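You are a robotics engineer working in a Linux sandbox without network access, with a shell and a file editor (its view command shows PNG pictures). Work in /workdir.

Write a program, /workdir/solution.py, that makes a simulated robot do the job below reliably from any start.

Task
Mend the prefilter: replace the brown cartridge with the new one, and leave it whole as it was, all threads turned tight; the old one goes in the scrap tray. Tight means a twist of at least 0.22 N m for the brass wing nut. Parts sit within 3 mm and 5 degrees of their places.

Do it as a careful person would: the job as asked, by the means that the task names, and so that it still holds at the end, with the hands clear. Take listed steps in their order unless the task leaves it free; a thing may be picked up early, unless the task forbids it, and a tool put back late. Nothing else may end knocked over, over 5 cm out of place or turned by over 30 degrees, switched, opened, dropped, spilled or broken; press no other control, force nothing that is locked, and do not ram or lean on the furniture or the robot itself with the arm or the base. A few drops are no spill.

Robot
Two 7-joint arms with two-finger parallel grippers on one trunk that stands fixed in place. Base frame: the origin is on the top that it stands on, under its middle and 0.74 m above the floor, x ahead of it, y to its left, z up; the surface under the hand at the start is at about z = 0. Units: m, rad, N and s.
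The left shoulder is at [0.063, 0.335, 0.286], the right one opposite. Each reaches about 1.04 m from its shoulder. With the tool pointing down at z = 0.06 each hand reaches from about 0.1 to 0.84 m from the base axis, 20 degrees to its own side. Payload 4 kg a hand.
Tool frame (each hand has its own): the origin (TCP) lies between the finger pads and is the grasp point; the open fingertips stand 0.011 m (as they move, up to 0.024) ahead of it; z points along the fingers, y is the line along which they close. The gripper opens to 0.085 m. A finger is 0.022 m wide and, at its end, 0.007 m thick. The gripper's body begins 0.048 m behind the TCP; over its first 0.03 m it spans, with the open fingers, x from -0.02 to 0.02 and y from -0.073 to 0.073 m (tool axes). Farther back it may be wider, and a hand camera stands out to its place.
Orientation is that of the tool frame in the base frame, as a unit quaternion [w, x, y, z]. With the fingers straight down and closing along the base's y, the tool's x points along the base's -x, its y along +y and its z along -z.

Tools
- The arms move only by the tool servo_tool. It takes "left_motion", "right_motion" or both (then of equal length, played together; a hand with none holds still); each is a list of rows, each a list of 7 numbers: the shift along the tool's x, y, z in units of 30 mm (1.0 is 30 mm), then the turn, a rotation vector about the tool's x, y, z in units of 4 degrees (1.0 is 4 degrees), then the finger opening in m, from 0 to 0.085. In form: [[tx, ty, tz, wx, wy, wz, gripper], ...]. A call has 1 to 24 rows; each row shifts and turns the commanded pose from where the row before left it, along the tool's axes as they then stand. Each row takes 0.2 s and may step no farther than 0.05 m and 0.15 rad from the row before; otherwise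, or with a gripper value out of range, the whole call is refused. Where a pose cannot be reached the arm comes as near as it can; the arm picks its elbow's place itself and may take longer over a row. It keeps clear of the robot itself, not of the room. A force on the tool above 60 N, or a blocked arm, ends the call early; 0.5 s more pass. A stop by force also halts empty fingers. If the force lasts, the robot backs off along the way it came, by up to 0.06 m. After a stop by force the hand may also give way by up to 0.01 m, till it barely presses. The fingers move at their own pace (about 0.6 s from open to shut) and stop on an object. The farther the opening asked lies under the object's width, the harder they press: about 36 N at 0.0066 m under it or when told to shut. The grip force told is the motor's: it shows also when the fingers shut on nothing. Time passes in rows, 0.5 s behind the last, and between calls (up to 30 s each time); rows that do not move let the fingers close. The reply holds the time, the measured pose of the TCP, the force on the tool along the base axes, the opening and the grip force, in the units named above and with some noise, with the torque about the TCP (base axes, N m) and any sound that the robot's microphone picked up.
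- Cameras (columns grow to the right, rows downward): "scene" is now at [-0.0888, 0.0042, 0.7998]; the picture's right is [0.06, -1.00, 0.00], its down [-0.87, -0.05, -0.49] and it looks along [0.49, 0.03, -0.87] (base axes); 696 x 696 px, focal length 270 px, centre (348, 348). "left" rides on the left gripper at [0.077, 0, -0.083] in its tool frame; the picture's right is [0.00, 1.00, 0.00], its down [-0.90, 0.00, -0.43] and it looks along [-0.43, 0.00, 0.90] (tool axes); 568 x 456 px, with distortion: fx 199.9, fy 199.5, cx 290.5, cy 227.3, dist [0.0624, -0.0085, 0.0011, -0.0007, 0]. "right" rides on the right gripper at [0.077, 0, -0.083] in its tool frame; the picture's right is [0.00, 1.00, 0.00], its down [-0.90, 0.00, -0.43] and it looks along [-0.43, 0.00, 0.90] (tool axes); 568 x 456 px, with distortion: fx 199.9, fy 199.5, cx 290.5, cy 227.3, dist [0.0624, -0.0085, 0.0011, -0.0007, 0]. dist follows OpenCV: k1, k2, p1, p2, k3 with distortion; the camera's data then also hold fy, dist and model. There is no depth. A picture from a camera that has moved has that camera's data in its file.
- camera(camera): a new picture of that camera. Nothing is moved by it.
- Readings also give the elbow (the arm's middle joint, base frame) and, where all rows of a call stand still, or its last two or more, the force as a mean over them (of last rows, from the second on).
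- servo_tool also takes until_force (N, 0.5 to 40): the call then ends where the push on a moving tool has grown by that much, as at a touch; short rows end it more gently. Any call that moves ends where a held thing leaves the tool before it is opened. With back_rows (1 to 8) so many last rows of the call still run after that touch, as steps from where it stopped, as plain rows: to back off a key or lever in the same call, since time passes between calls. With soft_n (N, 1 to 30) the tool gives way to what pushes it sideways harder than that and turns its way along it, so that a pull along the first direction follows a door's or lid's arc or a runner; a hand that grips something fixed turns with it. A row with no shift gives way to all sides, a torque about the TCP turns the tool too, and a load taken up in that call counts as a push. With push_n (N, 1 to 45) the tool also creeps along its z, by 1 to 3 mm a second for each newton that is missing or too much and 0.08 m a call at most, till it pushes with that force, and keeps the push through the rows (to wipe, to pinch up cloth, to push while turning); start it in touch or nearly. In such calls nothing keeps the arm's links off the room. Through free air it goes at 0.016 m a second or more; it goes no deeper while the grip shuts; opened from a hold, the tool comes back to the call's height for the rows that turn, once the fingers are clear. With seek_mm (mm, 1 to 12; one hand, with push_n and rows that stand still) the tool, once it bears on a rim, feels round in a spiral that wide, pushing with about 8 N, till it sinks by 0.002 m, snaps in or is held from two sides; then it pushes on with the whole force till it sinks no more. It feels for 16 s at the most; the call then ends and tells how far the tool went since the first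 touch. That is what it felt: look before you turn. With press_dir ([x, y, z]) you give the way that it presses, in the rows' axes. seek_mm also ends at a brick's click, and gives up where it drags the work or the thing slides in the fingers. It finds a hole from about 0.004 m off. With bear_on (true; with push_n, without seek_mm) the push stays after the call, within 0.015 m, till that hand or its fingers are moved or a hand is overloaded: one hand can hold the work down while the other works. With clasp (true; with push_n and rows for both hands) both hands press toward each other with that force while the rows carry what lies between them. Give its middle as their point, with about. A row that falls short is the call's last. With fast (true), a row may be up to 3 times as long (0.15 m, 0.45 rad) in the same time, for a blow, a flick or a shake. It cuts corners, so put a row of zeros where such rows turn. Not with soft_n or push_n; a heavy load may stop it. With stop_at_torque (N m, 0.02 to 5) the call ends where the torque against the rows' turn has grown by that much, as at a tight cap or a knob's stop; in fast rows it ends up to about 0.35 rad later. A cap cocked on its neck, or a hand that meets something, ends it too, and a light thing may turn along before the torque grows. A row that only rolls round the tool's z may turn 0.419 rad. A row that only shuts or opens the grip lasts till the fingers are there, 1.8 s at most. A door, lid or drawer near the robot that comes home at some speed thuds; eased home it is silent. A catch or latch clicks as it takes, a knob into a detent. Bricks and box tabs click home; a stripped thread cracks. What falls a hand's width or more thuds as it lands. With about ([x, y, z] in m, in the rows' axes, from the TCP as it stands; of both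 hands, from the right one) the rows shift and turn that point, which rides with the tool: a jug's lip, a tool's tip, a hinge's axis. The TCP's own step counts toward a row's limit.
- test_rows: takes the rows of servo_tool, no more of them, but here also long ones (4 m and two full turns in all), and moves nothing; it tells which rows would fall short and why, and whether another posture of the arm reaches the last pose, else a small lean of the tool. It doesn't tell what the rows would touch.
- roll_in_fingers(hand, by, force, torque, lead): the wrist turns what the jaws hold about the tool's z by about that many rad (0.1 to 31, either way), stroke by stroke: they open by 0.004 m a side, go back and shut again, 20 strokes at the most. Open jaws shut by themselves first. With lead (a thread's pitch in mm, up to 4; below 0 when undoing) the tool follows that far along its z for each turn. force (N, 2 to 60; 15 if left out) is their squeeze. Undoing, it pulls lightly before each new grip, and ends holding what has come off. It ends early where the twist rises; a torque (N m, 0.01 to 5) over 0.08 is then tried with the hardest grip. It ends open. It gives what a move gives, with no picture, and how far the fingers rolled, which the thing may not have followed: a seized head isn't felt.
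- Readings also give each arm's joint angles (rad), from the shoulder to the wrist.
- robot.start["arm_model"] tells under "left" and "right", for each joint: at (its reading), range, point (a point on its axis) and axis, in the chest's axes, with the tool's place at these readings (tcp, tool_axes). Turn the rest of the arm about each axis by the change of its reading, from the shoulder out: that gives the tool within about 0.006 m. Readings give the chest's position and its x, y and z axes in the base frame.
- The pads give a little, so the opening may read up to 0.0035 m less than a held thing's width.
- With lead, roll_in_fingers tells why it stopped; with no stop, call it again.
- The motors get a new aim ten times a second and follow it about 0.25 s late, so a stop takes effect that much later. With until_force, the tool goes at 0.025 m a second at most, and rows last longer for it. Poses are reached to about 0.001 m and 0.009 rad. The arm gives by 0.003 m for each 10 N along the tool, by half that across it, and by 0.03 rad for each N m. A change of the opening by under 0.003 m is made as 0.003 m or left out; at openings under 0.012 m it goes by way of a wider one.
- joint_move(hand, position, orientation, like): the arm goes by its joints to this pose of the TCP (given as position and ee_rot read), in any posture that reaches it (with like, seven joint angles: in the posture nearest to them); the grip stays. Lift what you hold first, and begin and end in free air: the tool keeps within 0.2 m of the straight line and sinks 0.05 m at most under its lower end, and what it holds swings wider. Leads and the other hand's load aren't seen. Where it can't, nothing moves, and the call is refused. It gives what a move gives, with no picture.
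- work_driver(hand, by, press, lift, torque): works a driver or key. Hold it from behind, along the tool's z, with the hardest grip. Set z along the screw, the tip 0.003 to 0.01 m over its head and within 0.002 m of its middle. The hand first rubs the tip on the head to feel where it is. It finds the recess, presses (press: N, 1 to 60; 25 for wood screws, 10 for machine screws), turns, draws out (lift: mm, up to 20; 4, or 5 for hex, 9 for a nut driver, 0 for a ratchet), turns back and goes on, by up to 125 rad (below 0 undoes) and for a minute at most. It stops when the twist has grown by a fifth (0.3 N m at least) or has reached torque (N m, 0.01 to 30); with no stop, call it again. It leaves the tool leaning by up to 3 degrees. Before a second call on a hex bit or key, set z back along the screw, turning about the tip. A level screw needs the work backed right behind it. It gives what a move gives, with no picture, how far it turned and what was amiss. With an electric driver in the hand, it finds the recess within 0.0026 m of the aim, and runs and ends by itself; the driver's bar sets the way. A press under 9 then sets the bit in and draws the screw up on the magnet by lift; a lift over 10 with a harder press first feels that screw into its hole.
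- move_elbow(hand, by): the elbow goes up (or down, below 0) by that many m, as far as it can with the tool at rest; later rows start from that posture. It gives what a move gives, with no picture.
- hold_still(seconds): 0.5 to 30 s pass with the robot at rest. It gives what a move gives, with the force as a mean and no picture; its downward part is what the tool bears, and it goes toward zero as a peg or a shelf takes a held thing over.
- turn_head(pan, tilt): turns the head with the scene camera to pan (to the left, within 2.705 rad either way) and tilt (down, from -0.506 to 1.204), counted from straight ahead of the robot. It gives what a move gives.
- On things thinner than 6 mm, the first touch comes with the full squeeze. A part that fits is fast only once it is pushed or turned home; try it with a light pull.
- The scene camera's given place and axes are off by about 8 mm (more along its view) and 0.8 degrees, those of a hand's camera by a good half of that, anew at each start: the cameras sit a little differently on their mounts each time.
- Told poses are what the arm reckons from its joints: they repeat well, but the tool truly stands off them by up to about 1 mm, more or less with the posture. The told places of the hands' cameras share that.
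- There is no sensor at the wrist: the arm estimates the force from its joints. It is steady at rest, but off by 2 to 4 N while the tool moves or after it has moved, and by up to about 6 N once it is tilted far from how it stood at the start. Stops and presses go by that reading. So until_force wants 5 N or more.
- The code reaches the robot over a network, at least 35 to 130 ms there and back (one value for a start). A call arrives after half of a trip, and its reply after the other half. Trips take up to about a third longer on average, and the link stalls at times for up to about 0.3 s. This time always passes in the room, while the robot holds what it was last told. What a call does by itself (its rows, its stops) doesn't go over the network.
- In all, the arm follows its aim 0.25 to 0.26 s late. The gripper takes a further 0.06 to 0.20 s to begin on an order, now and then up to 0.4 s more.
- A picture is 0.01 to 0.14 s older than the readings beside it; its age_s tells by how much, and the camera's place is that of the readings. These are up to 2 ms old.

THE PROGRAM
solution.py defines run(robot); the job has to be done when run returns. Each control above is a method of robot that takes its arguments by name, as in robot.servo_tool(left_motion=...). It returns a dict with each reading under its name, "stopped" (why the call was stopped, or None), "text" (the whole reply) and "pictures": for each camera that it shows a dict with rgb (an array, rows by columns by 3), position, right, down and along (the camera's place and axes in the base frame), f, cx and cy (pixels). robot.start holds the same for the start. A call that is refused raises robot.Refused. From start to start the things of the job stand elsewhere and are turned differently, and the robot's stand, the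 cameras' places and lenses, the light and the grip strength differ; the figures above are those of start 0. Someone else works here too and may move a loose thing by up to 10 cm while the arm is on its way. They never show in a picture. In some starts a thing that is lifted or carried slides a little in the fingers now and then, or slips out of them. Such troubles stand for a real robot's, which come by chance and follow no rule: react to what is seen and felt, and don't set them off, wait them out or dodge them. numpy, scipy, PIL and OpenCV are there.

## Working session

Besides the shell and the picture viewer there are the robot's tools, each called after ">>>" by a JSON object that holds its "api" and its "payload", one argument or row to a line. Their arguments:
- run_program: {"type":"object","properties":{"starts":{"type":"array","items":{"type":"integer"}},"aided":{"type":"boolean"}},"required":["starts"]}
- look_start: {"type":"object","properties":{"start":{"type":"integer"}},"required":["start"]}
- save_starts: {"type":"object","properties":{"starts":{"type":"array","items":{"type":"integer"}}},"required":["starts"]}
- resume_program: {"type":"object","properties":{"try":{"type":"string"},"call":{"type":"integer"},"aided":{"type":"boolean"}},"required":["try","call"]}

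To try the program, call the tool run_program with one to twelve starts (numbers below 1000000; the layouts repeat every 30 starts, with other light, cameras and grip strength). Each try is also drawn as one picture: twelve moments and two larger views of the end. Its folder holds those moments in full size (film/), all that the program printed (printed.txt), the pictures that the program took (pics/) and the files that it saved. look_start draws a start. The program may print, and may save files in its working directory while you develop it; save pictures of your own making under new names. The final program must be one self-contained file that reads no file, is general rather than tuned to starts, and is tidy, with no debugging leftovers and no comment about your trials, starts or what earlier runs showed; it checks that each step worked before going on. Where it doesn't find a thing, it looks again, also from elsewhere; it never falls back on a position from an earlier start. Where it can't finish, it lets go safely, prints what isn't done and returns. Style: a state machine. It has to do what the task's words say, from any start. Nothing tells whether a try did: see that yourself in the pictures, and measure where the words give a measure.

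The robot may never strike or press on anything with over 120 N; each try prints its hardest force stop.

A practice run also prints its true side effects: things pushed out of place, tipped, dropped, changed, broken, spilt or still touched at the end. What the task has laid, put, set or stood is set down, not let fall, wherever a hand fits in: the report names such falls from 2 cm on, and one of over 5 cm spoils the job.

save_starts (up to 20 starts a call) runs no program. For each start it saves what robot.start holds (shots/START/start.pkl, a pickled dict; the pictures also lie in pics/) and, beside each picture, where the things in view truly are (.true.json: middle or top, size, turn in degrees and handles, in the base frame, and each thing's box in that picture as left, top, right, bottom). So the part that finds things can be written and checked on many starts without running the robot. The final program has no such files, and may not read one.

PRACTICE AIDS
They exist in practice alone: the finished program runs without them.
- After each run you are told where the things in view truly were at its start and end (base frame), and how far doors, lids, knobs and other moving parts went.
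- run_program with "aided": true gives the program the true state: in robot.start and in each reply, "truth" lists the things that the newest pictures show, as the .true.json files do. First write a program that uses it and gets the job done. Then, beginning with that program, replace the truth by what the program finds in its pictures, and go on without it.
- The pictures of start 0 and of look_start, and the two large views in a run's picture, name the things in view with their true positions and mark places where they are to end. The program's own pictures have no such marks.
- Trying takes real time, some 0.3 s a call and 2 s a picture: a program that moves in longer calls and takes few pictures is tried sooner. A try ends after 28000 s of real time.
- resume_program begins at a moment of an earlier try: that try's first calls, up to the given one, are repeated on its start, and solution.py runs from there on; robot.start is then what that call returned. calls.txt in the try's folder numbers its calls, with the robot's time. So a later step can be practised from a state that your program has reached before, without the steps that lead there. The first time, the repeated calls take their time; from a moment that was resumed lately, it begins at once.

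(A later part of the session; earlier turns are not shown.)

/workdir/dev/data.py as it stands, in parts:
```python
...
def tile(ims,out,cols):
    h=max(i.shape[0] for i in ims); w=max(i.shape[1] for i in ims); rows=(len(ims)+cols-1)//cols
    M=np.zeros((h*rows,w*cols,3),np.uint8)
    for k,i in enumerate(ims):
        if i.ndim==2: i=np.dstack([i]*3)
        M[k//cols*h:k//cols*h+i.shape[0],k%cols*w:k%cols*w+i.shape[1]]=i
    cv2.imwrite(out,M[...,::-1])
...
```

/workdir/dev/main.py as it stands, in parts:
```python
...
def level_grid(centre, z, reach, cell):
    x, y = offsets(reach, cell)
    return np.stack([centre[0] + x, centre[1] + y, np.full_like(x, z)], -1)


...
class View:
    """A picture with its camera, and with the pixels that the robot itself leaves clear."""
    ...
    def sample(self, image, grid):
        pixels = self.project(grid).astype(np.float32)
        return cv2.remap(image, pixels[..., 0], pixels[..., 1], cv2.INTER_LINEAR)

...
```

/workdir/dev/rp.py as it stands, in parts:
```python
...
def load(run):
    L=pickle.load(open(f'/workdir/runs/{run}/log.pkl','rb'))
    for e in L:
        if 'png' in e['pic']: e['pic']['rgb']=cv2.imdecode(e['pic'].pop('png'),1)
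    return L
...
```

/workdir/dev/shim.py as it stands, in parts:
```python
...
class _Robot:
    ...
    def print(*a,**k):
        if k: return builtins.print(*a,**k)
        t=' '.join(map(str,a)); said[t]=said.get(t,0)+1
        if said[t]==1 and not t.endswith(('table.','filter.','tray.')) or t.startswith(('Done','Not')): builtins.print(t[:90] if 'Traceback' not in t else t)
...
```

```bash
cd /workdir; sed -n 1100,1410p dev/main.py; cat dev/shim.py dev/build.sh dev/tr.sh dev/ed.py dev/rp.py
```

```text
        azimuth = math.atan2(*(xy - arm.shoulder[:2])[::-1])
        stations = ((0.0, -1.1), (1.0, -0.7), (0.0, -2.0), (1.0, -2.9), (0.0, 1.9), (1.0, 1.0))
        for number, (aside, turn) in enumerate(stations):
            yaw = azimuth + turn
            place = at(xy + (1 - aside) * CAMERA_OFFSET * heading(yaw), SAFE_HEIGHT)
            if arm.posture(place, tool_axes(yaw)) is None:
                continue
            arm.go(place, tool_axes(yaw))
            for low in (False, True):
                if low and marks:
                    arm.lower(ROD_TOP + 0.05)
                elif low or number % 2 == 0 and marks:
                    continue
                view = self.look(arm.name)
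                mark = find_bore(view, NUT, at(xy, NUT_HOME + NUT.face), 0.015 if marks else 0.04, "gold")
                if mark is not None:
                    views.append(view)
                    marks.append(mark)
                    xy = np.mean(marks, 0)[:2]
            if number == 2 and not marks:
                return False
        if len(marks) < 5:
            return False
        correction, axis, misfit = fit_mount(views, marks)
        if misfit > 0.8:
            return False
        self.corrections[arm.name], self.axis = correction, axis
        return True

    def peer(self, xy, z, aside):
        """A picture from a hand at about height z whose camera is that far aside of xy."""
        obstacles, options = self.obstacles(), []
        for arm, cost in ((self.right, 0.0), (self.left, 0.05)):
            for yaw in circle(24):
                for height in np.arange(z, SAFE_HEIGHT + 0.001, 0.04):
                    place = at(xy + (CAMERA_OFFSET - aside) * heading(yaw), height)
                    merit = arm.merit(obstacles, place, tool_axes(yaw), OPEN)
                    risk = 1.0 if merit < 0.01 and height < SAFE_HEIGHT - 0.04 else 0.0
                    options.append((merit - cost - risk - 0.15 * (height - z), arm, place, tool_axes(yaw)))
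        merit, arm, place, axes = max(options, key=MERIT)
        if merit == -math.inf:
            raise Trouble("no hand can look at that place")
        self.engage(arm, OPEN).go(place, axes)
        return self.look(arm.name)

    def fits(self, part, views, centre, reach, cell, likely):
        """Ways in which the part may rest near a centre, as (score, pose); the likely tilt is favoured."""
        fits = [(score, Pose(xy, yaw, tilt, TRAY_FLOOR * self.in_tray(xy, 0.0))) for tilt, pattern in part.looks
                for score, xy, yaw in search(views, pattern, centre, reach, cell, count=8, turns=18)
                if self.plausible(xy)]
        return sorted(fits, key=lambda fit: fit[0] * (1.3 if fit[1].tilt == likely else 1.0), reverse=True)

    def candidates(self, part, views):
        """The likeliest places of a part on the whole table."""
        places = []
        for score, pose in self.fits(part, views, WORKSPACE, 0.6, 0.004, LYING if part in self.fallen else STANDING):
            if score > 0.03 and all(apart(pose.xy, place) > 0.06 for place in places):
                places.append(pose.xy)
        return places

    def plausible(self, xy):
        """Whether a loose part could rest there within a hand's reach."""
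        along, across = abs(Pose(self.axis, self.pipes).local(xy))
        on_filter = max(along, across) < 0.04 or along < 0.125 and across < 0.014
        reach = min(apart(xy, arm.shoulder) for arm in self.arms)
        return not on_filter and 0.06 < reach < 0.72 and apart(xy, MAST_FOOT[0]) > 0.06

    def examine(self, part, xy):
        """The pose of the part if it rests near xy, from pairs of pictures taken over it."""
        for _ in range(3):
            views = [self.peer(xy, SAFE_HEIGHT, aside) for aside in (0.0, CAMERA_OFFSET)]
            # From two sides a lying tube fits the standing pattern fairly well, but not the reverse.
            score, pose = next(iter(self.fits(part, views, xy, 0.14, 0.002, LYING)), (0.0, None))
            if score < 0.25:
                return None
            steady, xy = apart(pose.xy, xy) < 0.04, pose.xy
            if steady:
                break
        if part is OLD:
            self.locate_tray(views)
        if part is NUT:
            return self.examine_nut(pose)
        if pose.tilt == LYING:
            view = self.peer(xy, 0.16, 0.0)
            score, xy, yaw = search([view], dict(part.looks)[LYING], xy, 0.015, 0.001, turns=90)[0]
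            pose = replace(pose, xy=xy, yaw=yaw)
        return pose if score > 0.6 - 0.05 * self.scans else None

    def examine_nut(self, pose):
        """From close by. A bore that faces up is higher when the nut stands on its wings."""
        above = self.peer(pose.xy, 0.08, 0.0)
        near = at(pose.xy, pose.floor + (NUT.face + NUT.height) / 2)
        first = find_bore(above, NUT, near, 0.015)
        if first is None:
            score, xy, yaw = search([above], NUT_LYING, pose.xy, 0.015, 0.0005, turns=60)[0]
            return replace(pose, xy=xy, yaw=yaw, tilt=LYING) if score > 0.3 else None
        aslant = self.peer(first[:2], 0.08, CAMERA_OFFSET)
        second = find_bore(aslant, NUT, first, 0.012)
        if second is None:
            return None
        spread = above.slope(first) - aslant.slope(second)
        higher = (second - first)[:2] @ spread / (spread @ spread)
        xy = first[:2] + higher * above.slope(first)
        wings = replace(NUT_WINGS, z=near[2] + higher)
        yaw = search([above], wings, xy, 0.001, 0.0005, turns=90)[0][2]
        return replace(pose, xy=xy, yaw=yaw, tilt=INVERTED if higher > 0 else STANDING)

    def centre_over(self, arm, part, pose):
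        """Bring the hand over the bore of a standing part, looking till the part stays put."""
        for _ in range(4):
            bore = find_bore(self.look(arm.name), part, at(pose.xy, pose.floor + part.face), 0.015)
            if bore is None:
                break
            steady, pose = apart(bore, pose.xy) < 0.0012, replace(pose, xy=bore[:2])
            arm.move(at(bore, arm.place[2]), within=0.0007)
            if steady:
                return pose
        raise Trouble(f"the {part.name} is not where it was")

    def confirm(self, arm, part, pose):
        """A last look before the fingers go down."""
        pattern = dict(part.looks).get(pose.tilt, NUT_AFAR)
        if search([self.look(arm.name)], pattern, pose.xy, 0.008, 0.002)[0][0] < 0.15:
            raise Trouble(f"the {part.name} is not where it was")

    def map_table(self):
        self.clutter = carve(self.views)
        if self.leaflet:
            self.clutter = self.leaflet.outline(self.clutter)

    def locate_leaflet(self):
        score, xy, yaw = search(self.views, LEAFLET_FOOT, WORKSPACE, 0.5, 0.007, turns=72)[0]
        if score > 0.25:
            self.leaflet = Leaflet(xy, yaw)
            for view in self.views:
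                view.leaflet = self.leaflet

    def locate_tray(self, views):
        """Follow the tray if it has been moved; tell whether it was seen."""
        score, xy, yaw = search(views, TRAY, self.tray.xy, 0.15, 0.003)[0]
        if score > 0.3:
            self.tray = Pose(xy, yaw)
        return score > 0.3

    def in_tray(self, xy, margin):
        return bool(np.all(abs(self.tray.local(xy)) < TRAY_INSIDE - margin))

    def doubt(self, part):
        """Have the part looked at again before it is counted on."""
        if part in self.poses:
            self.hints[part] = [self.poses.pop(part).xy]

    # -------- planning

    def obstacles(self, leave_out=()):
        """All that a hand must miss, as a tree of points, without what is seen in the given columns."""
        columns = [(self.axis, DOME.radius, NUT_HOME), (MAST_FOOT[3], 0.04, 0.6)]
        columns += [(point, 0.045, point[2] + 0.03) for point in MAST_FOOT]
        columns += [(self.axis + along * heading(self.pipes), 0.012, 0.046) for along in np.arange(-0.12, 0.125, 0.02)]
        columns += [(self.axis + 0.045 * heading(self.pipes + PI / 4 + turn), 0.014, 0.03) for turn in circle(4)]
        columns += [item for part, pose in self.poses.items() for item in pose.footprint(part)]
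        points = np.concatenate([self.clutter, *(column(*item) for item in columns)])
        for xy, radius, *_ in leave_out:
            points = points[apart(points, xy) > radius + 0.01]
        rays = np.array([heading(angle) for angle in circle(72)])
        rim = self.tray.placed(rays / np.max(abs(rays) / TRAY_INSIDE, axis=1, keepdims=True))
        firm = [at(xy, z) for xy in rim for z in (0.01, 0.02, TRAY_RIM)]
        for arm in self.arms:
            firm += [*column(arm.shoulder, 0.05, 0.2), *column(arm.shoulder, 0.085, 0.2) + 0.2 * UP]
        return cKDTree(np.concatenate([points, firm]))

    def grips(self, part, pose):
        """Pairs of a grip and the pose that it takes the part to be in; in tight places it opens less."""
        if pose.tilt == STANDING:
            options = [(grip, pose) for grip in upright_grips(part, pose, (0.0, -0.3, 0.3, -0.55, 0.55))]
        else:
            either_way = pose.tilt == INVERTED or part in (OLD, NEW)
            ways = [replace(pose, yaw=pose.yaw + turn) for turn in circle(1 + either_way)]
            options = [(grip, way) for way in ways for grip in lifting_grips(part, way) + righting_grips(part, way)]
        return options + [(replace(grip, spare=0.014, cost=grip.cost + 0.004), way) for grip, way in options]

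    def choose_hold(self, options, obstacles):
        """The arm and grip with the most room and the fewest regrips to follow."""
        finisher = self.finisher()

        def worth(hold):
            merit = hold.merit(obstacles, hold.source) - hold.grip.cost - 0.04 * (hold.arm is not finisher)
            if hold.grip.straight or merit == -math.inf:
                return merit
            if self.goal == SCRAP and hold.grip.result == LYING and self.tray_spot(hold, obstacles):
                return merit
            return merit - 0.025 - 0.035 * hold.grip.result / LYING

        holds = [Hold(self.part, arm, grip, pose) for arm in self.arms for grip, pose in options]
        merit, hold = max(((worth(hold), hold) for hold in holds), key=MERIT)
        if merit == -math.inf:
            raise Trouble(f"the {self.part.name} is out of reach")
        return hold

    def finisher(self):
        """The arm to bring the part to its goal: the right has the calibrated camera, the left is nearer the tray."""
        if self.goal != SCRAP:
            return self.right
        pose = Pose(self.axis)
        spot = self.tray_spot(Hold(OLD, self.left, upright_grips(OLD, pose)[0], pose), self.obstacles())
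        return self.left if spot and spot[0] > 0 else self.right

    def park_merit(self, obstacles, pose, finisher):
        """The least of the room for the part, for putting it there and for taking it up again."""
        part = self.part
        room = min(obstacles.query(at(xy, 0.0))[0] - radius for xy, radius, _ in pose.footprint(part))
        grips = upright_grips(part, pose)[::3] if pose.tilt == STANDING else righting_grips(part, pose)
        regrip = max(finisher.merit(obstacles, grip.place, grip.axes, OPEN, part.carry) for grip in grips)
        return min(room, regrip, self.hold.merit(obstacles, pose))

    def tray_spot(self, hold, obstacles):
        """The merit and pose of the best place in the tray; None if the holding arm reaches none."""
        shifts = np.array([(x, y) for x in (0.0, -0.025, 0.025) for y in (0.0, -0.04, 0.04)])
        poses = [Pose(xy, self.tray.yaw + turn, hold.grip.result, TRAY_FLOOR)
                 for xy in self.tray.placed(shifts) for turn in circle(12)]
        merit, pose = max(((hold.merit(obstacles, pose) - 0.1 * apart(pose.xy, self.tray.xy), pose) for pose in poses
                           if all(self.in_tray(xy, radius + 0.01) for xy, radius, _ in pose.footprint(OLD))), key=MERIT)
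        return (merit, pose) if merit > -math.inf else None

    def fit_to_mount(self, hold):
        return hold.grip.straight and hold.arm is self.right

    # -------- handling

    def engage(self, arm, opening):
        """Give the table to one arm."""
        for other in self.arms:
            if other is not arm:
                other.go_home()
        if arm.opening != opening:
            arm.rise(SAFE_HEIGHT)
            arm.fingers(opening)
        return arm

    def check_width(self, arm, width):
        if abs(arm.read("opening") - width) > 0.004:
            raise Trouble(f"the fingers closed to {arm.read('opening'):.3f} m, not on the {self.part.name}")

    def take(self, hold):
        """Check the grip and lift the part clear."""
        part, arm = hold.part, hold.arm
        self.check_width(arm, hold.grip.width)
        self.hold, arm.load = hold, hold.grip.width
        self.on_rod.discard(part)
        self.fallen.discard(part)
        for xy, radius, _ in hold.source.footprint(part):
            self.clutter = self.clutter[apart(self.clutter, xy) > radius + 0.01]
        arm.rise(part.carry if hold.source.floor == part.seat else arm.place[2] + LIFT)

    def release(self, opening):
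        arm, self.hold = self.hold.arm, None
        arm.fingers(opening)
        return arm

    def set_down(self, pose):
        """Lower the held part till it rests, let go, and look whether it stays there."""
        part, hold = self.part, self.hold
        place, _ = hold.tool_pose(pose)
        if not hold.arm.feel_down(place[2] - 0.025, 7) or hold.arm.place[2] > place[2] + MOST_SLIDE:
            self.clutter = np.concatenate([self.clutter, column(pose.xy, 0.01, 0.02)])
            raise Trouble(f"the {part.name} did not come to rest")
        arm = self.release(hold.grip.opening)
        self.hints[part] = [pose.xy]
        arm.rise(place[2] + HOVER)
        if hold.grip.straight:
            bore = find_bore(self.look(arm.name), part, at(pose.xy, pose.floor + part.face), 0.012)
            if bore is not None:
                self.poses[part] = replace(pose, xy=bore[:2])
        return self.decide

    def let_go(self):
        self.hold.arm.feel_down(0.02, 7)
        self.release(OPEN).rise(SAFE_HEIGHT)

    def straddle_nut(self, z, flats):
        """Bring the open right hand round the nut's hub, at the clockwise end of a half turn."""
        arm, face = self.right, NUT_HOME + NUT.face + 0.004
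        view = self.peer(self.axis, ROD_TOP + 0.05, 0.0)
        score, _, yaw = search([view], replace(NUT_WINGS, z=face), self.axis, 0.003, 0.0005, turns=90)[0]
        if score < 0.4:
            self.on_rod.discard(NUT)
            raise Trouble("the nut is not on the rod")
        place = at(self.axis, z)
        for turn in circle(2):
            axes = tool_axes(yaw + PI / 2 + flats + turn)
            angles = arm.posture(place, axes)
            if angles is not None and angles[6] < 0.42:
                self.engage(arm, 0.07).go(place, axes)
                arm.move(place, within=0.0007)
                return
        raise Trouble("the nut is out of reach")

    def draw_tight(self, arm):
        """Turn on in small steps; return the twist, as the drop of the reading on letting go."""
        for _ in range(12):
            arm.play(arm.rows_round(-0.05))
            if arm.read("wrist_torque")[2] > TIGHT:
                break
        loaded = arm.read("wrist_torque")[2]
        arm.fingers(0.07)
        return loaded - arm.read("wrist_torque")[2]


def run(robot):
    Job(robot).run()


# ======== development shim (not part of the final program)
import pickle, os, time, traceback
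_T={'wing nut':'brass wing nut','dome':'clear filter dome','brown cartridge':'brown cartridge','new cartridge':'cartridge'}
class _Robot:
    def __init__(s,r):
        s.r=r; s.start=r.start; s.Refused=r.Refused; s.log=[]; s.last=r.start; s.state=''; s.truth={}; s.job=None; s.drop=None; s.out=open('trace.txt','w')
    def say(s,*a): print(f"{s.last['time_s']:6.1f}",*a,file=s.out,flush=True)
    def camera(s,camera):
        r=s.r.camera(camera=camera)
        for t in r.get('truth') or []: s.truth[t['name']]=t
        p=dict(r['pictures'][camera]); p['png']=cv2.imencode('.png',p.pop('rgb'))[1]
        s.log.append(dict(tag=s.state,cam=camera,pic=p,truth=r.get('truth'),t=s.last['time_s'],part=s.job.part.name if s.job.steps else '',fix=s.job.corrections[camera],wood=s.job.wood[camera],arms=np.concatenate([MAST_FOOT]+[a.outline() for a in s.job.arms]),gap=next((0.0 if a.load else a.opening for a in s.job.arms if a.name==camera),None),caller=[f.name for f in traceback.extract_stack()[-6:-2]]))
        return r
    def after(s,r):
        s.last=r
        extra=[l for l in r['text'].split('\n') if not l.startswith(('left_','right_','left j','right j','chest','head','time'))]
        if extra: s.say('   NOTE',' | '.join(extra)[:230])
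        return r
    def joint_move(s,**k):
        j=s.job
        if j.hold and DROPS and s.plan is not None:
            s.carries+=1
            if s.carries in s.plan:
                rng=np.random.default_rng(s.seed+s.carries); arm=j.hold.arm
                p0=arm.read('position'); f=rng.uniform(0.25,0.9); d=(np.array(k['position'])-p0)*f; d[2]=0
                n=int(np.linalg.norm(d)/0.025)+1; R=Rotation.from_quat(np.roll(arm.read('ee_rot'),-1)).as_matrix()
                w=rng.normal(size=3)*[1.0,1.0,0]*(0.9 if j.part is NUT else 0.3)
                rows=[[*(R.T@d/n/0.03),0,0,0,0.0]]*n+[[*(R.T@d/n/0.03*0.3),*w,0.0]]*2+[[*(R.T@d/n/0.03*0.3),*w,0.085]]*2
                r=s.r.servo_tool(**{arm.name+'_motion':[[float(x) for x in q] for q in rows]}); r=dict(s.r.hold_still(seconds=1.5))
                r['stopped']='the held thing left the tool'; s.say('   DEV DROP',j.part.name); return s.after(r)
        try: r=s.after(s.r.joint_move(**k))
        except s.Refused: s.say('   REFUSED',k['hand'],np.round(k['position'],3),np.round(k['like'],2),'from',np.round(s.last[k['hand']+'_joint angles'],2)); raise
        q=np.array(r[k['hand']+'_joint angles']); e=abs(q-k['like']).max()
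        if e>0.5: s.say('   posture differs',q,np.round(k['like'],2))
        return r
    def servo_tool(s,**k): return s.after(s.r.servo_tool(**k))
    def turn_head(s,**k): return s.after(s.r.turn_head(**k))
    def hold_still(s,**k): return s.after(s.r.hold_still(**k))
def _pose_text(p): return None if p is None else f"{np.round(p.xy,4)} yaw {math.degrees(p.yaw):.0f} tilt {math.degrees(p.tilt):.0f}"
def _truth_text(r,part):
    t=r.truth.get(_T[part.name]); return t and f"{t['centre']} yaw {t['yaw']} tilt {t['tilt']}"
def run(robot):
    r=_Robot(robot); job=r.job=Job(r)
    r.seed=int(abs(robot.start['left_position'][0])*1e4+abs(robot.start['right_position'][1])*1e6); r.carries=0
    r.plan=DROPS(np.random.default_rng(r.seed)) if DROPS else None
    def wrap_state(name):
        f=getattr(job,name)
        def g():
            r.state=name; r.say(name,job.part.name if job.steps else ''); t=time.process_time()
            try: return f()
            except Exception as e: r.say('   TROUBLE',repr(e),np.round(job.right.read('position'),3),np.round(job.left.read('position'),3)); raise
            finally:
                if time.process_time()-t>8: r.say('   cpu',round(time.process_time()-t,1))
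        g.__name__=name; setattr(job,name,g)
    for n in 'survey scan find unscrew take_off pick park scrap mount tighten take_stock back_off withdraw'.split(): wrap_state(n)
    def spy(name,show):
        f=getattr(job,name)
        def g(*a,**k):
            o=f(*a,**k); r.say('  ',name,show(o,*a)); return o
        setattr(job,name,g)
    spy('examine',lambda o,part,xy:f"at {np.round(xy,3)} -> {_pose_text(o)} | true {_truth_text(r,part)}")
    spy('centre_over',lambda o,arm,part,pose:f"{_pose_text(o)} | true {_truth_text(r,part)}")
    spy('calibrate',lambda o,xy:f"{o} {job.axis} {np.round(job.corrections['right']*1e3,1)} | true {_truth_text(r,NUT)}")
    spy('choose_hold',lambda o,*a:f"{o.arm.name} {np.round(o.grip.place,3)} z {np.round(o.grip.axes[:,2],2)} w {o.grip.width} o {o.grip.opening:.3f} result {o.grip.result:.1f} merit {o.merit(a[-1],o.source):.3f}")
    spy('tray_spot',lambda o,h,ob:f"{h.arm.name} "+(f"{o[0]:.3f} {_pose_text(o[1])} tray {_pose_text(job.tray)}" if o else 'none'))
    spy('candidates',lambda o,part,v:f"{np.round(o[:5],3).tolist()} | true {_truth_text(r,part)}")
    spy('set_down',lambda o,pose:f"{_pose_text(pose)} seen {_pose_text(job.poses.get(job.part))} | true {_truth_text(r,job.part)}")
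    spy('check_width',lambda o,arm,w:f"{arm.read('opening')} z {arm.read('position')[2]:.4f} Tz {arm.read('wrist_torque')[2]}")
    spy('release',lambda o,*a:f"at {np.round(o.read('position'),4)}")
    global search
    plain=search
    def search(views,pattern,*a,**k):
        o=plain(views,pattern,*a,**k); who=[f.name for f in traceback.extract_stack()[-4:-1] if f.name not in('<listcomp>','g')][-1]
        r.say('      search',who,f"z{pattern.z:.3f} n{len(views)}",' '.join(f"{s:.2f}@{x[0]:.3f},{x[1]:.3f}" for s,x,y in o[:3])); return o
    global print
    import builtins,resource
    said={}
    def print(*a,**k):
        if k: return builtins.print(*a,**k)
        t=' '.join(map(str,a)); said[t]=said.get(t,0)+1
        if said[t]==1 and not t.endswith(('table.','filter.','tray.')) or t.startswith(('Done','Not')): builtins.print(t[:90] if 'Traceback' not in t else t)
    try: job.run()
    except Exception: print(traceback.format_exc()[-1200:])
    finally: search=plain; pickle.dump(r.log,open('log.pkl','wb')); r.say('end',resource.getrusage(0).ru_maxrss//1024,'MB',job.setbacks,'setbacks')
MOST_SETBACKS=26
#!/bin/bash
# usage: build.sh '<DROPS expr>'
cd /workdir; cat dev/main.py dev/shim.py > solution.py; echo "DROPS=${1:-None}" >> solution.py; python -c "import ast;ast.parse(open('/workdir/solution.py').read())"
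#!/bin/bash
# tr.sh run from to
awk -v a=${2:-0} -v b=${3:-99999} '$1>=a && $1<=b' /workdir/runs/$1/trace.txt | grep -v -e 'check_width 0.017' -e 'as much as was asked' -e 'NOTE stops so far: [0-9]*, the hardest at [0-9]* N$' | sed -e 's/; the commanded pose.*//' -e 's/  */ /g' | cut -c1-${4:-170}
import sys
class Ed:
    def __init__(s,p='/workdir/dev/main.py'): s.p=p; s.t=open(p).read()
    def r(s,a,b):
        assert s.t.count(a)==1,(s.t.count(a),a); s.t=s.t.replace(a,b)
    def between(s,a,b,new):
        assert s.t.count(a)==1,(s.t.count(a),a); i=s.t.index(a); j=s.t.index(b,i+len(a)); s.t=s.t[:i]+new+s.t[j:]
    def save(s): open(s.p,'w').write(s.t)
import sys,pickle,glob,importlib.util,numpy as np,cv2
spec=importlib.util.spec_from_file_location('m','/workdir/dev/main.py'); m=importlib.util.module_from_spec(spec); sys.modules['m']=m; spec.loader.exec_module(m)
from data import tile,T
def load(run):
    L=pickle.load(open(f'/workdir/runs/{run}/log.pkl','rb'))
    for e in L:
        if 'png' in e['pic']: e['pic']['rgb']=cv2.imdecode(e['pic'].pop('png'),1)
    return L
def view(e,wood=None,leaflet=None): return m.View(e['pic'],e.get('fix',np.zeros(6)),e.get('wood',wood),leaflet,e.get('arms',np.zeros((0,3))),e.get('gap',None if e['cam']=='scene' else 0.085))
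def show(L,out,cols=4,scale=0.6):
    ims=[]
    for i,e in L:
        im=cv2.resize(e['pic']['rgb'],None,fx=scale,fy=scale,interpolation=cv2.INTER_AREA).copy()
        cv2.putText(im,f"{i} {e['tag']} {e.get('t',0):.0f}",(4,14),0,0.5,(255,255,0),1); ims.append(im)
    tile(ims,out,cols)
```

```bash
cd /workdir; ls runs | tail -20; d=$(ls -d runs/027*37* | head -1); echo $d; ls $d; dev/tr.sh $(basename $d) 520 900 220
```

```text
025_start26
025_start27
025_start28
025_start29
025_start3
025_start4
026_start13
026_start25
026_start27
026_start4
026_start6
026_start9
027_start31
027_start32
027_start33
027_start35
027_start37
027_start38
027_start40
027_start41
runs/027_start37
calls.txt
film
film.png
log.pkl
pics
printed.txt
solution.py
trace.txt
 627.9 NOTE stopped in row 3 (right hand): the torque grew by the amount asked
 638.6 find brown cartridge
 651.3 NOTE the left upper arm leant on something, up to 60 N | hardest press of base, trunk or arm so far: 57 N | stops so far: 1 | stopped (left hand): the arm was blocked (upper arm on something outside)
 651.3 TROUBLE Trouble('the left arm was stopped: stopped (left hand): the arm was blocked (upper arm on something outside)
 651.3 back_off brown cartridge
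 652.2 NOTE the left upper arm leant on something, up to 5 N | hardest press of base, trunk or arm so far: 57 N | stops so far: 1
 653.0 NOTE the left upper arm leant on something, up to 5 N | hardest press of base, trunk or arm so far: 57 N | stops so far: 1
 653.0 scan brown cartridge
 655.5 NOTE the left upper arm leant on something, up to 5 N | hardest press of base, trunk or arm so far: 57 N | stops so far: 1
 656.3 NOTE hardest press of base, trunk or arm so far: 57 N | stops so far: 1
 657.0 NOTE hardest press of base, trunk or arm so far: 57 N | stops so far: 1
 658.1 NOTE hardest press of base, trunk or arm so far: 57 N | stops so far: 1
 662.5 NOTE hardest press of base, trunk or arm so far: 57 N | stops so far: 1
 662.5 search fits z0.110 n4 0.66@0.212,0.148 0.30@-0.224,0.192 0.30@-0.208,-0.128
 662.5 search fits z0.026 n4 0.27@0.228,0.168 0.21@0.192,0.132 0.18@0.192,0.204
 662.5 candidates [[0.212, 0.148], [-0.224, 0.192], [-0.208, -0.128], [-0.248, 0.116], [-0.248, -0.34]] | true [0.215, 0.145, 0.059] yaw -62.0 tilt 0
 662.5 find brown cartridge
 667.4 NOTE hardest press of base, trunk or arm so far: 57 N | stops so far: 1
 669.7 NOTE hardest press of base, trunk or arm so far: 57 N | stops so far: 1
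 671.1 NOTE hardest press of base, trunk or arm so far: 57 N | stops so far: 1
 671.1 search fits z0.110 n2 0.99@0.216,0.140 0.08@0.224,0.010 0.01@0.236,0.094
 671.1 search fits z0.026 n2 0.51@0.214,0.144 0.14@0.206,0.194 0.11@0.166,0.160
 671.1 search locate_tray z0.020 n2 0.74@0.190,0.139
 671.1 examine at [0.212 0.148] -> [0.216 0.14 ] yaw 0 tilt 0 | true [0.215, 0.145, 0.059] yaw -62.0 tilt 0
 671.1 withdraw 
 674.5 NOTE hardest press of base, trunk or arm so far: 57 N | stops so far: 1
 674.5 end 276 MB 2 setbacks
```

```bash
cd /workdir; d=$(ls -d runs/027*38* | head -1); dev/tr.sh $(basename $d) 100 520 230 | grep -v 'search' | head -120
```

```text
 209.7 park wing nut
 212.7 NOTE heard: thud | stopped (right hand): the held thing left the tool
 212.7 posture differs [ 0.517 0.204 0.367 1.611 -0.073 1.356 -1.602] [-0.13 0.21 0. 1.58 -0. 1.35 -1.57]
 212.7 TROUBLE Slipped('the part slipped out of the fingers') [ 0.437 -0.244 0.315] [0.28 0.27 0.45]
 212.7 take_stock wing nut
 218.8 scan wing nut
 232.7 candidates [[0.412, -0.276], [0.136, -0.06], [0.416, 0.172], [0.388, 0.28], [0.268, 0.256]] | true [0.408, -0.273, 0.009] yaw -59.0 tilt 90
 232.7 find wing nut
 249.3 examine at [ 0.412 -0.276] -> [ 0.4095 -0.273 ] yaw 33 tilt 90 | true [0.408, -0.273, 0.009] yaw -59.0 tilt 90
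 249.3 pick wing nut
 249.3 choose_hold right [ 0.406 -0.275 0.028] z [-0.21 0.33 -0.92] w 0.018 o 0.048 result 1.6 merit 0.029
 276.2 check_width 0.0164 z 0.0292 Tz -0.03
 278.2 park wing nut
 300.1 release at [ 0.4263 -0.3582 0.029 ]
 302.3 set_down [ 0.43 -0.36] yaw 330 tilt 90 seen None | true [0.408, -0.273, 0.009] yaw -59.0 tilt 90
 302.3 find wing nut
 324.4 examine at [ 0.43 -0.36] -> [ 0.431 -0.358] yaw 333 tilt 90 | true [0.43, -0.358, 0.009] yaw -119.0 tilt 90
 324.4 pick wing nut
 324.4 choose_hold right [ 0.439 -0.362 0.024] z [-0.5 0.26 -0.83] w 0.052 o 0.082 result 0.0 merit 0.038
 354.1 check_width 0.0517 z 0.0235 Tz 0.0
 356.3 park wing nut
 360.6 NOTE heard: thud | stopped in row 9 (right hand): the held thing left the tool
 360.6 TROUBLE Slipped('the part slipped out of the fingers') [ 0.439 -0.363 0.32 ] [0.28 0.27 0.45]
 360.6 take_stock wing nut
 365.8 scan wing nut
 376.4 candidates [[0.24, -0.288], [0.136, -0.056], [0.416, 0.144], [0.384, 0.28], [0.264, 0.148]] | true [0.235, -0.29, 0.012] yaw -4.0 tilt 180
 376.4 find wing nut
 414.4 examine at [ 0.24 -0.288] -> [ 0.2356 -0.2896] yaw 86 tilt 180 | true [0.235, -0.29, 0.012] yaw -4.0 tilt 180
 414.4 pick wing nut
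 414.4 choose_hold right [ 0.236 -0.29 0.026] z [-0.35 0.17 -0.92] w 0.0176 o 0.032 result 3.1 merit 0.002
 432.1 TROUBLE Trouble('the right hand was held up on its way down') [ 0.237 -0.289 0.12 ] [0.28 0.27 0.45]
 432.1 back_off wing nut
 437.1 find wing nut
 442.7 examine at [ 0.136 -0.056] -> None | true [0.235, -0.29, 0.012] yaw -4.0 tilt 180
 442.7 find wing nut
 448.9 examine at [0.416 0.144] -> None | true [0.235, -0.29, 0.012] yaw -4.0 tilt 180
 448.9 find wing nut
 490.5 examine at [ 0.236 -0.29 ] -> [ 0.2361 -0.2898] yaw 86 tilt 180 | true [0.235, -0.29, 0.012] yaw -4.0 tilt 180
 490.5 pick wing nut
 490.5 choose_hold right [ 0.236 -0.285 0.024] z [-0.04 -0.56 -0.83] w 0.052 o 0.082 result 1.6 merit -0.035
 508.4 TROUBLE Trouble('the right hand was held up on its way down') [ 0.236 -0.285 0.077] [0.28 0.27 0.45]
 508.4 back_off wing nut
 514.3 find wing nut
```

```bash
cd /workdir; grep -v search runs/027_start38/trace.txt | awk '$1>=405' | grep -E 'choose_hold|TROUBLE|NOTE|set_down|examine at \[ ?0\.2' | cut -c1-230 | sed -e 's/  */ /g' | head -90; tail -30 runs/027_start37/calls.txt | cut -c1-260
```

```text
 414.4 examine at [ 0.24 -0.288] -> [ 0.2356 -0.2896] yaw 86 tilt 180 | true [0.235, -0.29, 0.012] yaw -4.0 tilt 180
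 414.4 choose_hold right [ 0.236 -0.29 0.026] z [-0.35 0.17 -0.92] w 0.0176 o 0.032 result 3.1 merit 0.002
 432.1 NOTE stopped in row 23 (right hand): the force on the tool changed by as much as was asked; the commanded pose now lies on the row's line, as far along as the tool got
 432.1 TROUBLE Trouble('the right hand was held up on its way down') [ 0.237 -0.289 0.12 ] [0.28 0.27 0.45]
 490.5 examine at [ 0.236 -0.29 ] -> [ 0.2361 -0.2898] yaw 86 tilt 180 | true [0.235, -0.29, 0.012] yaw -4.0 tilt 180
 490.5 choose_hold right [ 0.236 -0.285 0.024] z [-0.04 -0.56 -0.83] w 0.052 o 0.082 result 1.6 merit -0.035
 508.4 NOTE stopped in row 3 (right hand): the force on the tool changed by as much as was asked; the commanded pose now lies on the row's line, as far along as the tool got
 508.4 TROUBLE Trouble('the right hand was held up on its way down') [ 0.236 -0.285 0.077] [0.28 0.27 0.45]
 552.1 examine at [ 0.236 -0.29 ] -> [ 0.2356 -0.2896] yaw 86 tilt 180 | true [0.235, -0.29, 0.012] yaw -4.0 tilt 180
 552.1 choose_hold right [ 0.236 -0.29 0.026] z [-0.37 -0.12 -0.92] w 0.0176 o 0.048 result 3.1 merit -0.017
 568.2 NOTE stopped in row 23 (right hand): the force on the tool changed by as much as was asked; the commanded pose now lies on the row's line, as far along as the tool got
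 568.2 TROUBLE Trouble('the right hand was held up on its way down') [ 0.235 -0.29 0.124] [0.28 0.27 0.45]
 612.4 examine at [ 0.236 -0.29 ] -> [ 0.2356 -0.2898] yaw 86 tilt 180 | true [0.235, -0.29, 0.012] yaw -4.0 tilt 180
 612.4 choose_hold right [ 0.236 -0.29 0.026] z [-0.35 0.17 -0.92] w 0.0176 o 0.032 result 3.1 merit -0.018
 629.9 NOTE stopped in row 23 (right hand): the force on the tool changed by as much as was asked; the commanded pose now lies on the row's line, as far along as the tool got
 629.9 TROUBLE Trouble('the right hand was held up on its way down') [ 0.236 -0.289 0.119] [0.28 0.27 0.45]
 677.5 examine at [ 0.236 -0.29 ] -> [ 0.2357 -0.2896] yaw 86 tilt 180 | true [0.235, -0.29, 0.012] yaw -4.0 tilt 180
 677.5 choose_hold right [ 0.236 -0.285 0.024] z [-0.04 -0.56 -0.83] w 0.052 o 0.082 result 1.6 merit -0.054
 695.5 NOTE stopped in row 3 (right hand): the force on the tool changed by as much as was asked; the commanded pose now lies on the row's line, as far along as the tool got
 695.5 TROUBLE Trouble('the right hand was held up on its way down') [ 0.236 -0.285 0.077] [0.28 0.27 0.45]
 738.3 examine at [ 0.236 -0.29 ] -> [ 0.2359 -0.2898] yaw 86 tilt 180 | true [0.235, -0.29, 0.012] yaw -4.0 tilt 180
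 738.3 choose_hold right [ 0.236 -0.29 0.026] z [-0.37 -0.12 -0.92] w 0.0176 o 0.048 result 3.1 merit -0.037
 754.6 NOTE stopped in row 23 (right hand): the force on the tool changed by as much as was asked; the commanded pose now lies on the row's line, as far along as the tool got
 754.6 TROUBLE Trouble('the right hand was held up on its way down') [ 0.236 -0.29 0.124] [0.28 0.27 0.45]
 798.8 examine at [ 0.236 -0.29 ] -> [ 0.2356 -0.2898] yaw 86 tilt 180 | true [0.235, -0.29, 0.012] yaw -4.0 tilt 180
 798.8 choose_hold right [ 0.236 -0.29 0.026] z [-0.35 0.17 -0.92] w 0.0176 o 0.032 result 3.1 merit -0.038
 816.6 NOTE stopped in row 24 (right hand): the force on the tool changed by as much as was asked; the commanded pose now lies on the row's line, as far along as the tool got
 816.6 TROUBLE Trouble('the right hand was held up on its way down') [ 0.237 -0.29 0.117] [0.28 0.27 0.45]
 864.1 examine at [ 0.236 -0.29 ] -> [ 0.2359 -0.2896] yaw 86 tilt 180 | true [0.235, -0.29, 0.012] yaw -4.0 tilt 180
 864.1 choose_hold right [ 0.236 -0.285 0.024] z [-0.04 -0.56 -0.83] w 0.052 o 0.082 result 1.6 merit -0.074
 882.1 NOTE stopped in row 3 (right hand): the force on the tool changed by as much as was asked; the commanded pose now lies on the row's line, as far along as the tool got
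 882.1 TROUBLE Trouble('the right hand was held up on its way down') [ 0.236 -0.285 0.074] [0.28 0.27 0.45]
 925.1 examine at [ 0.236 -0.29 ] -> [ 0.2359 -0.2896] yaw 86 tilt 180 | true [0.235, -0.29, 0.012] yaw -4.0 tilt 180
 925.1 choose_hold left [ 0.236 -0.29 0.026] z [ 0.35 -0.17 -0.92] w 0.0176 o 0.048 result 3.1 merit -0.016
 947.2 NOTE stopped in row 3 (left hand): the force on the tool changed by as much as was asked; the commanded pose now lies on the row's line, as far along as the tool got
 947.2 TROUBLE Trouble('the left hand was held up on its way down') [ 0.3 -0.47 0.45] [ 0.236 -0.29 0.088]
 995.3 examine at [ 0.236 -0.29 ] -> [ 0.2359 -0.2899] yaw 86 tilt 180 | true [0.235, -0.29, 0.012] yaw -4.0 tilt 180
 995.3 choose_hold right [ 0.236 -0.29 0.026] z [-0.37 -0.12 -0.92] w 0.0176 o 0.048 result 3.1 merit -0.057
1013.6 NOTE stopped in row 3 (right hand): the force on the tool changed by as much as was asked; the commanded pose now lies on the row's line, as far along as the tool got
1013.6 TROUBLE Trouble('the right hand was held up on its way down') [ 0.236 -0.29 0.087] [0.28 0.27 0.45]
1059.0 examine at [ 0.236 -0.29 ] -> [ 0.2357 -0.2896] yaw 86 tilt 180 | true [0.235, -0.29, 0.012] yaw -4.0 tilt 180
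1059.0 choose_hold left [ 0.236 -0.29 0.026] z [-0.37 -0.12 -0.92] w 0.0176 o 0.048 result 3.1 merit -0.017
1081.7 NOTE stopped in row 3 (left hand): the force on the tool changed by as much as was asked; the commanded pose now lies on the row's line, as far along as the tool got
1081.7 TROUBLE Trouble('the left hand was held up on its way down') [ 0.3 -0.471 0.45 ] [ 0.236 -0.29 0.087]
1129.3 examine at [ 0.236 -0.29 ] -> [ 0.2356 -0.2899] yaw 86 tilt 180 | true [0.235, -0.29, 0.012] yaw -4.0 tilt 180
1129.3 choose_hold left [ 0.236 -0.29 0.026] z [-0.37 -0.12 -0.92] w 0.0176 o 0.048 result 3.1 merit -0.017
1153.7 NOTE stopped in row 3 (left hand): the force on the tool changed by as much as was asked; the commanded pose now lies on the row's line, as far along as the tool got
1153.7 TROUBLE Trouble('the left hand was held up on its way down') [ 0.3 -0.471 0.45 ] [ 0.236 -0.291 0.086]
1203.7 examine at [ 0.236 -0.29 ] -> [ 0.2358 -0.2897] yaw 86 tilt 180 | true [0.235, -0.29, 0.012] yaw -4.0 tilt 180
1203.7 choose_hold left [ 0.236 -0.29 0.026] z [ 0.35 -0.17 -0.92] w 0.0176 o 0.048 result 3.1 merit -0.018
1229.7 NOTE stopped in row 3 (left hand): the force on the tool changed by as much as was asked; the commanded pose now lies on the row's line, as far along as the tool got
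1229.7 TROUBLE Trouble('the left hand was held up on its way down') [ 0.3 -0.47 0.45] [ 0.236 -0.291 0.083]
1281.3 examine at [ 0.236 -0.29 ] -> [ 0.2356 -0.2899] yaw 86 tilt 180 | true [0.235, -0.29, 0.012] yaw -4.0 tilt 180
1281.3 choose_hold right [ 0.236 -0.29 0.026] z [-0.35 0.17 -0.92] w 0.0176 o 0.032 result 3.1 merit -0.058
1314.4 NOTE heard: thud | stopped (right hand): the held thing left the tool; the commanded pose is now the measured one
1314.4 TROUBLE Slipped('the part slipped out of the fingers') [ 0.347 -0.414 0.32 ] [0.28 0.27 0.45]
1371.3 choose_hold right [ 0.36 -0.099 0.196] z [ 0. -0. -1.] w 0.035 o 0.065 result 0.0 merit 0.039
1404.9 NOTE stopped in row 8 (right hand): the force on the tool changed by as much as was asked; the commanded pose now lies on the row's line, as far along as the tool got
1408.3 set_down [ 0.49 -0.4 ] yaw 300 tilt 0 seen [ 0.4902 -0.399 ] yaw 300 tilt 0 | true [0.489, -0.4, 0.074] yaw -150.0 tilt 0
1408.3 choose_hold left [ 0.36 -0.099 0.164] z [-0. 0. -1.] w 0.052 o 0.082 result 0.0 merit 0.040
1444.4 NOTE stopped in row 7 (left hand): the force on the tool changed by as much as was asked; the commanded pose now lies on the row's line, as far along as the tool got
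1448.1 set_down [0.34 0.19] yaw 30 tilt 0 seen [0.345 0.19 ] yaw 30 tilt 0 | true [0.341, 0.189, 0.059] yaw -60.0 tilt 0
1448.1 choose_hold right [ 0.238 -0.23 0.111] z [ 0.08 -0.29 -0.96] w 0.052 o 0.082 result 0.0 merit 0.032
1471.5 TROUBLE Trouble('the fingers closed to 0.000 m, not on the new cartridge') [ 0.238 -0.23 0.111] [0.28 0.27 0.45]
1504.1 examine at [ 0.238 -0.23 ] -> [ 0.228 -0.194] yaw 0 tilt 0 | true [0.227, -0.194, 0.055] yaw 44.0 tilt 0
1504.1 choose_hold right [ 0.228 -0.194 0.111] z [ 0.15 -0.26 -0.96] w 0.052 o 0.082 result 0.0 merit 0.040
1540.9 NOTE stopped in row 7 (right hand): the force on the tool changed by as much as was asked; the commanded pose now lies on the row's line, as far along as the tool got
1544.2 set_down [ 0.31 -0.48] yaw 270 tilt 0 seen None | true [0.227, -0.194, 0.055] yaw 44.0 tilt 0
1551.6 choose_hold right [ 0.31 -0.48 0.111] z [ 0. 0. -1.] w 0.052 o 0.082 result 0.0 merit 0.040
1569.7 NOTE stopped in row 1 (right hand): the held thing left the tool; the commanded pose is now the measured one
1569.7 TROUBLE Slipped('the part slipped out of the fingers') [ 0.31 -0.48 0.138] [0.28 0.27 0.45]
1602.4 choose_hold right [ 0.3 -0.458 0.111] z [-0. -0. -1.] w 0.052 o 0.082 result 0.0 merit 0.040
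1637.0 NOTE stopped in row 15 (right hand): the force on the tool changed by as much as was asked; the commanded pose now lies on the row's line, as far along as the tool got
1638.2 choose_hold right [ 0.49 -0.399 0.151] z [-0. -0. -1.] w 0.035 o 0.065 result 0.0 merit 0.040
1674.0 NOTE stopped in row 14 (right hand): the force on the tool changed by as much as was asked; the commanded pose now lies on the row's line, as far along as the tool got
1680.2 NOTE the right tool went since the first touch: [-0.0007, 0.0014, -0.0182] | stopped in row 2 (right hand): it sank and bears again, or is held from two sides; the commanded pose is now the measured one
1682.1 NOTE stopped in row 3 (right hand): the force on the tool changed by as much as was asked; the commanded pose now lies on the row's line, as far along as the tool got
1683.5 choose_hold right [ 0.337 -0.317 0.026] z [-0.2 0.22 -0.96] w 0.0176 o 0.048 result 0.0 merit 0.038
1729.6 NOTE stopped in row 8 (right hand): the force on the tool changed by as much as was asked; the commanded pose now lies on the row's line, as far along as the tool got
1733.0 set_down [ 0.45 -0.38] yaw 30 tilt 0 seen None | true [0.336, -0.317, 0.012] yaw -69.0 tilt 0
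1769.4 choose_hold right [ 0.448 -0.378 0.026] z [-0. 0. -1.] w 0.0176 o 0.048 result 0.0 merit 0.040
1805.8 NOTE stopped in row 7 (right hand): the force on the tool changed by as much as was asked; the commanded pose now lies on the row's line, as far along as the tool got
1810.2 NOTE the right tool went since the first touch: [-0.0023, -0.0007, -0.0073] | stopped in row 2 (right hand): it sank and bears again, or is held from two sides; the commanded pose is now the measured one
1812.3 NOTE stopped in row 3 (right hand): the force on the tool changed by as much as was asked; the commanded pose now lies on the row's line, as far along as the tool got
1947.9 NOTE stopped in row 6 (right hand): the torque grew by the amount asked; the commanded pose is now the measured one
252 628.6 s servo_tool
253 629.4 s servo_tool
254 630.1 s servo_tool
255 631.2 s servo_tool
256 632.0 s servo_tool
257 633.3 s servo_tool
258 634.1 s servo_tool
259 638.6 s servo_tool
260 640.0 s servo_tool
261 641.0 s servo_tool
262 647.9 s joint_move
263 648.6 s servo_tool
264 651.3 s joint_move
265 652.2 s servo_tool
266 653.0 s servo_tool
267 655.5 s joint_move
268 656.3 s servo_tool
269 657.0 s servo_tool
270 658.1 s turn_head
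271 658.1 s camera
272 658.2 s camera
273 658.3 s camera
274 662.5 s joint_move
275 662.6 s camera
276 667.4 s joint_move
277 669.7 s joint_move
278 669.7 s camera
279 671.1 s joint_move
280 671.1 s camera
281 674.5 s joint_move
```

View /workdir/runs/027_start37/film.png

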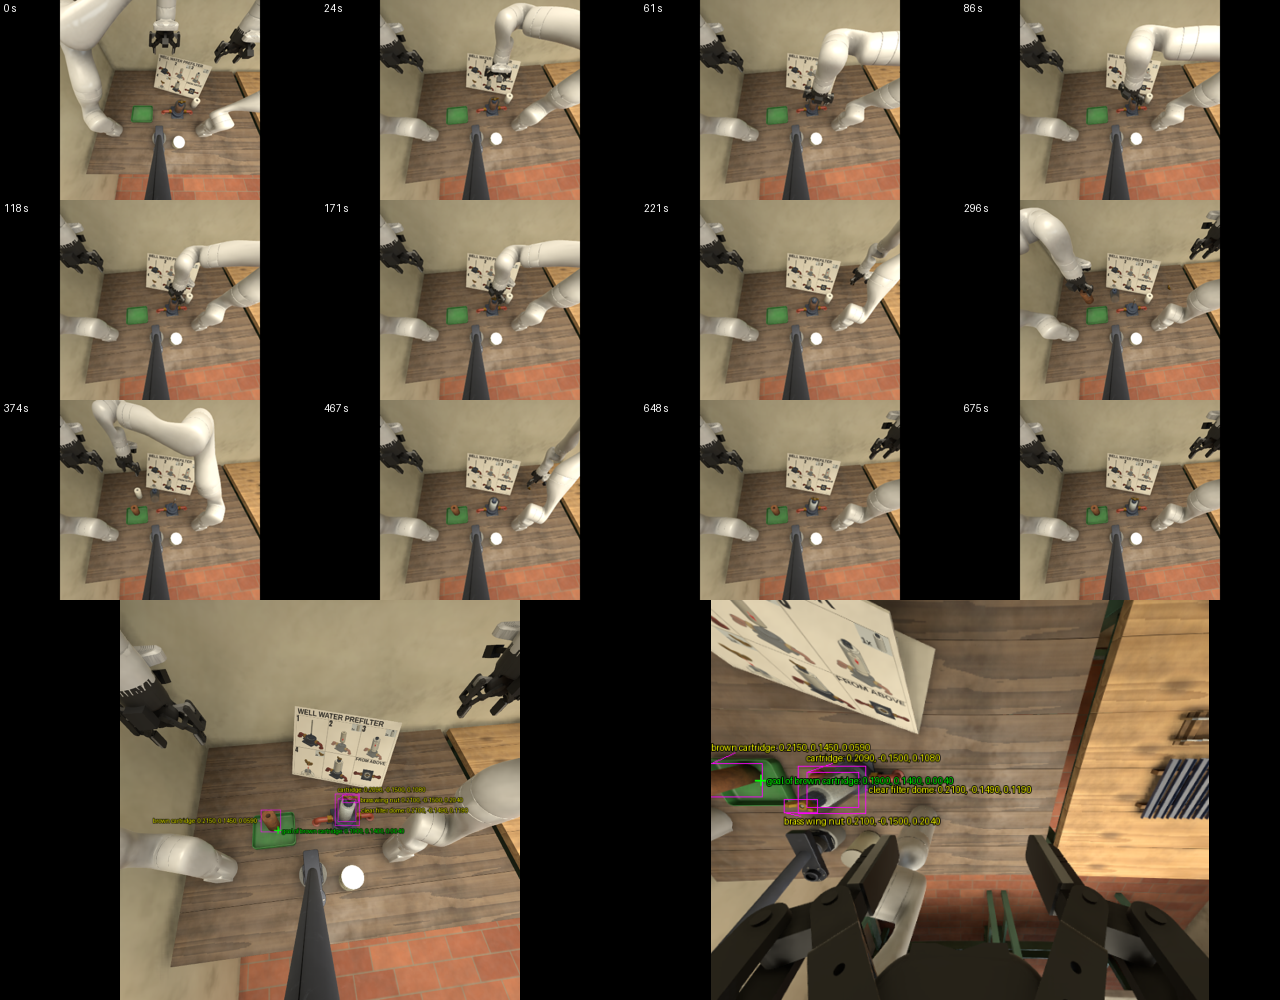

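```bash
cd /workdir/dev; ls ../shots | wc -l; cat data.py | head -40; cat > t7.py <<'E'
import pickle,glob,json,numpy as np,cv2
from rp import m,tile
ims=[]
for s in range(30):
    try: st=pickle.load(open(f'/workdir/shots/{s}/start.pkl','rb'))
    except Exception as e: print(s,e); continue
    v=m.View(st['pictures']['scene'],np.zeros(6),None,None,np.zeros((0,3)))
    g=m.level_grid((0.25,0.0),0.0,0.8,0.0064)
    im=v.sample(np.ascontiguousarray(st['pictures']['scene']['rgb']),g)[::-1,::-1].copy()
    def px(x,y): return int((0.8-y)/0.0064),int((1.05-x)/0.0064)
    for y in (0.335,0.45): cv2.line(im,px(-0.5,y),px(1.0,y),(255,255,0) if y<0.4 else (255,0,0),1)
    cv2.putText(im,str(s),(4,14),0,0.5,(255,255,0),1)
    ims.append(im)
tile(ims,'m1.png',6)
E
python t7.py
```

```text
30
import pickle,glob,numpy as np,cv2
def logs(pats=('013_start1','013_start2','015_*')):
    out={}
    for p in pats:
        for f in sorted(glob.glob(f'/workdir/runs/{p}/log.pkl')): out[f.split('/')[-2]]=pickle.load(open(f,'rb'))
    return out
def tile(ims,out,cols):
    h=max(i.shape[0] for i in ims); w=max(i.shape[1] for i in ims); rows=(len(ims)+cols-1)//cols
    M=np.zeros((h*rows,w*cols,3),np.uint8)
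    for k,i in enumerate(ims):
        if i.ndim==2: i=np.dstack([i]*3)
        M[k//cols*h:k//cols*h+i.shape[0],k%cols*w:k%cols*w+i.shape[1]]=i
    cv2.imwrite(out,M[...,::-1])
def T(e,n):
    for t in e['truth']:
        if t['name']==n: return t
```

```bash
cd /workdir; grep -h 'search confirm' runs/02[4-7]*/trace.txt | awk '{print $4,$6}' | cut -d@ -f1 | sort | awk '{a[$1]=a[$1]" "$2} END{for(k in a) print k,a[k]}'; grep -l 'leant' runs/*/trace.txt runs/*/printed.txt 2>/dev/null
```

```text
z0.147  0.59
z0.012  0.86 0.86 0.87 0.88 0.91 0.93 0.94 0.95 0.98 0.98 0.99
z0.040  0.23 0.31 0.33 0.33 0.52
z0.110  0.23 0.87 0.90 0.92 0.95 0.97 1.00
z0.026  0.00 0.00
runs/025_start26/trace.txt
runs/027_start37/trace.txt
runs/013_start4/printed.txt
```

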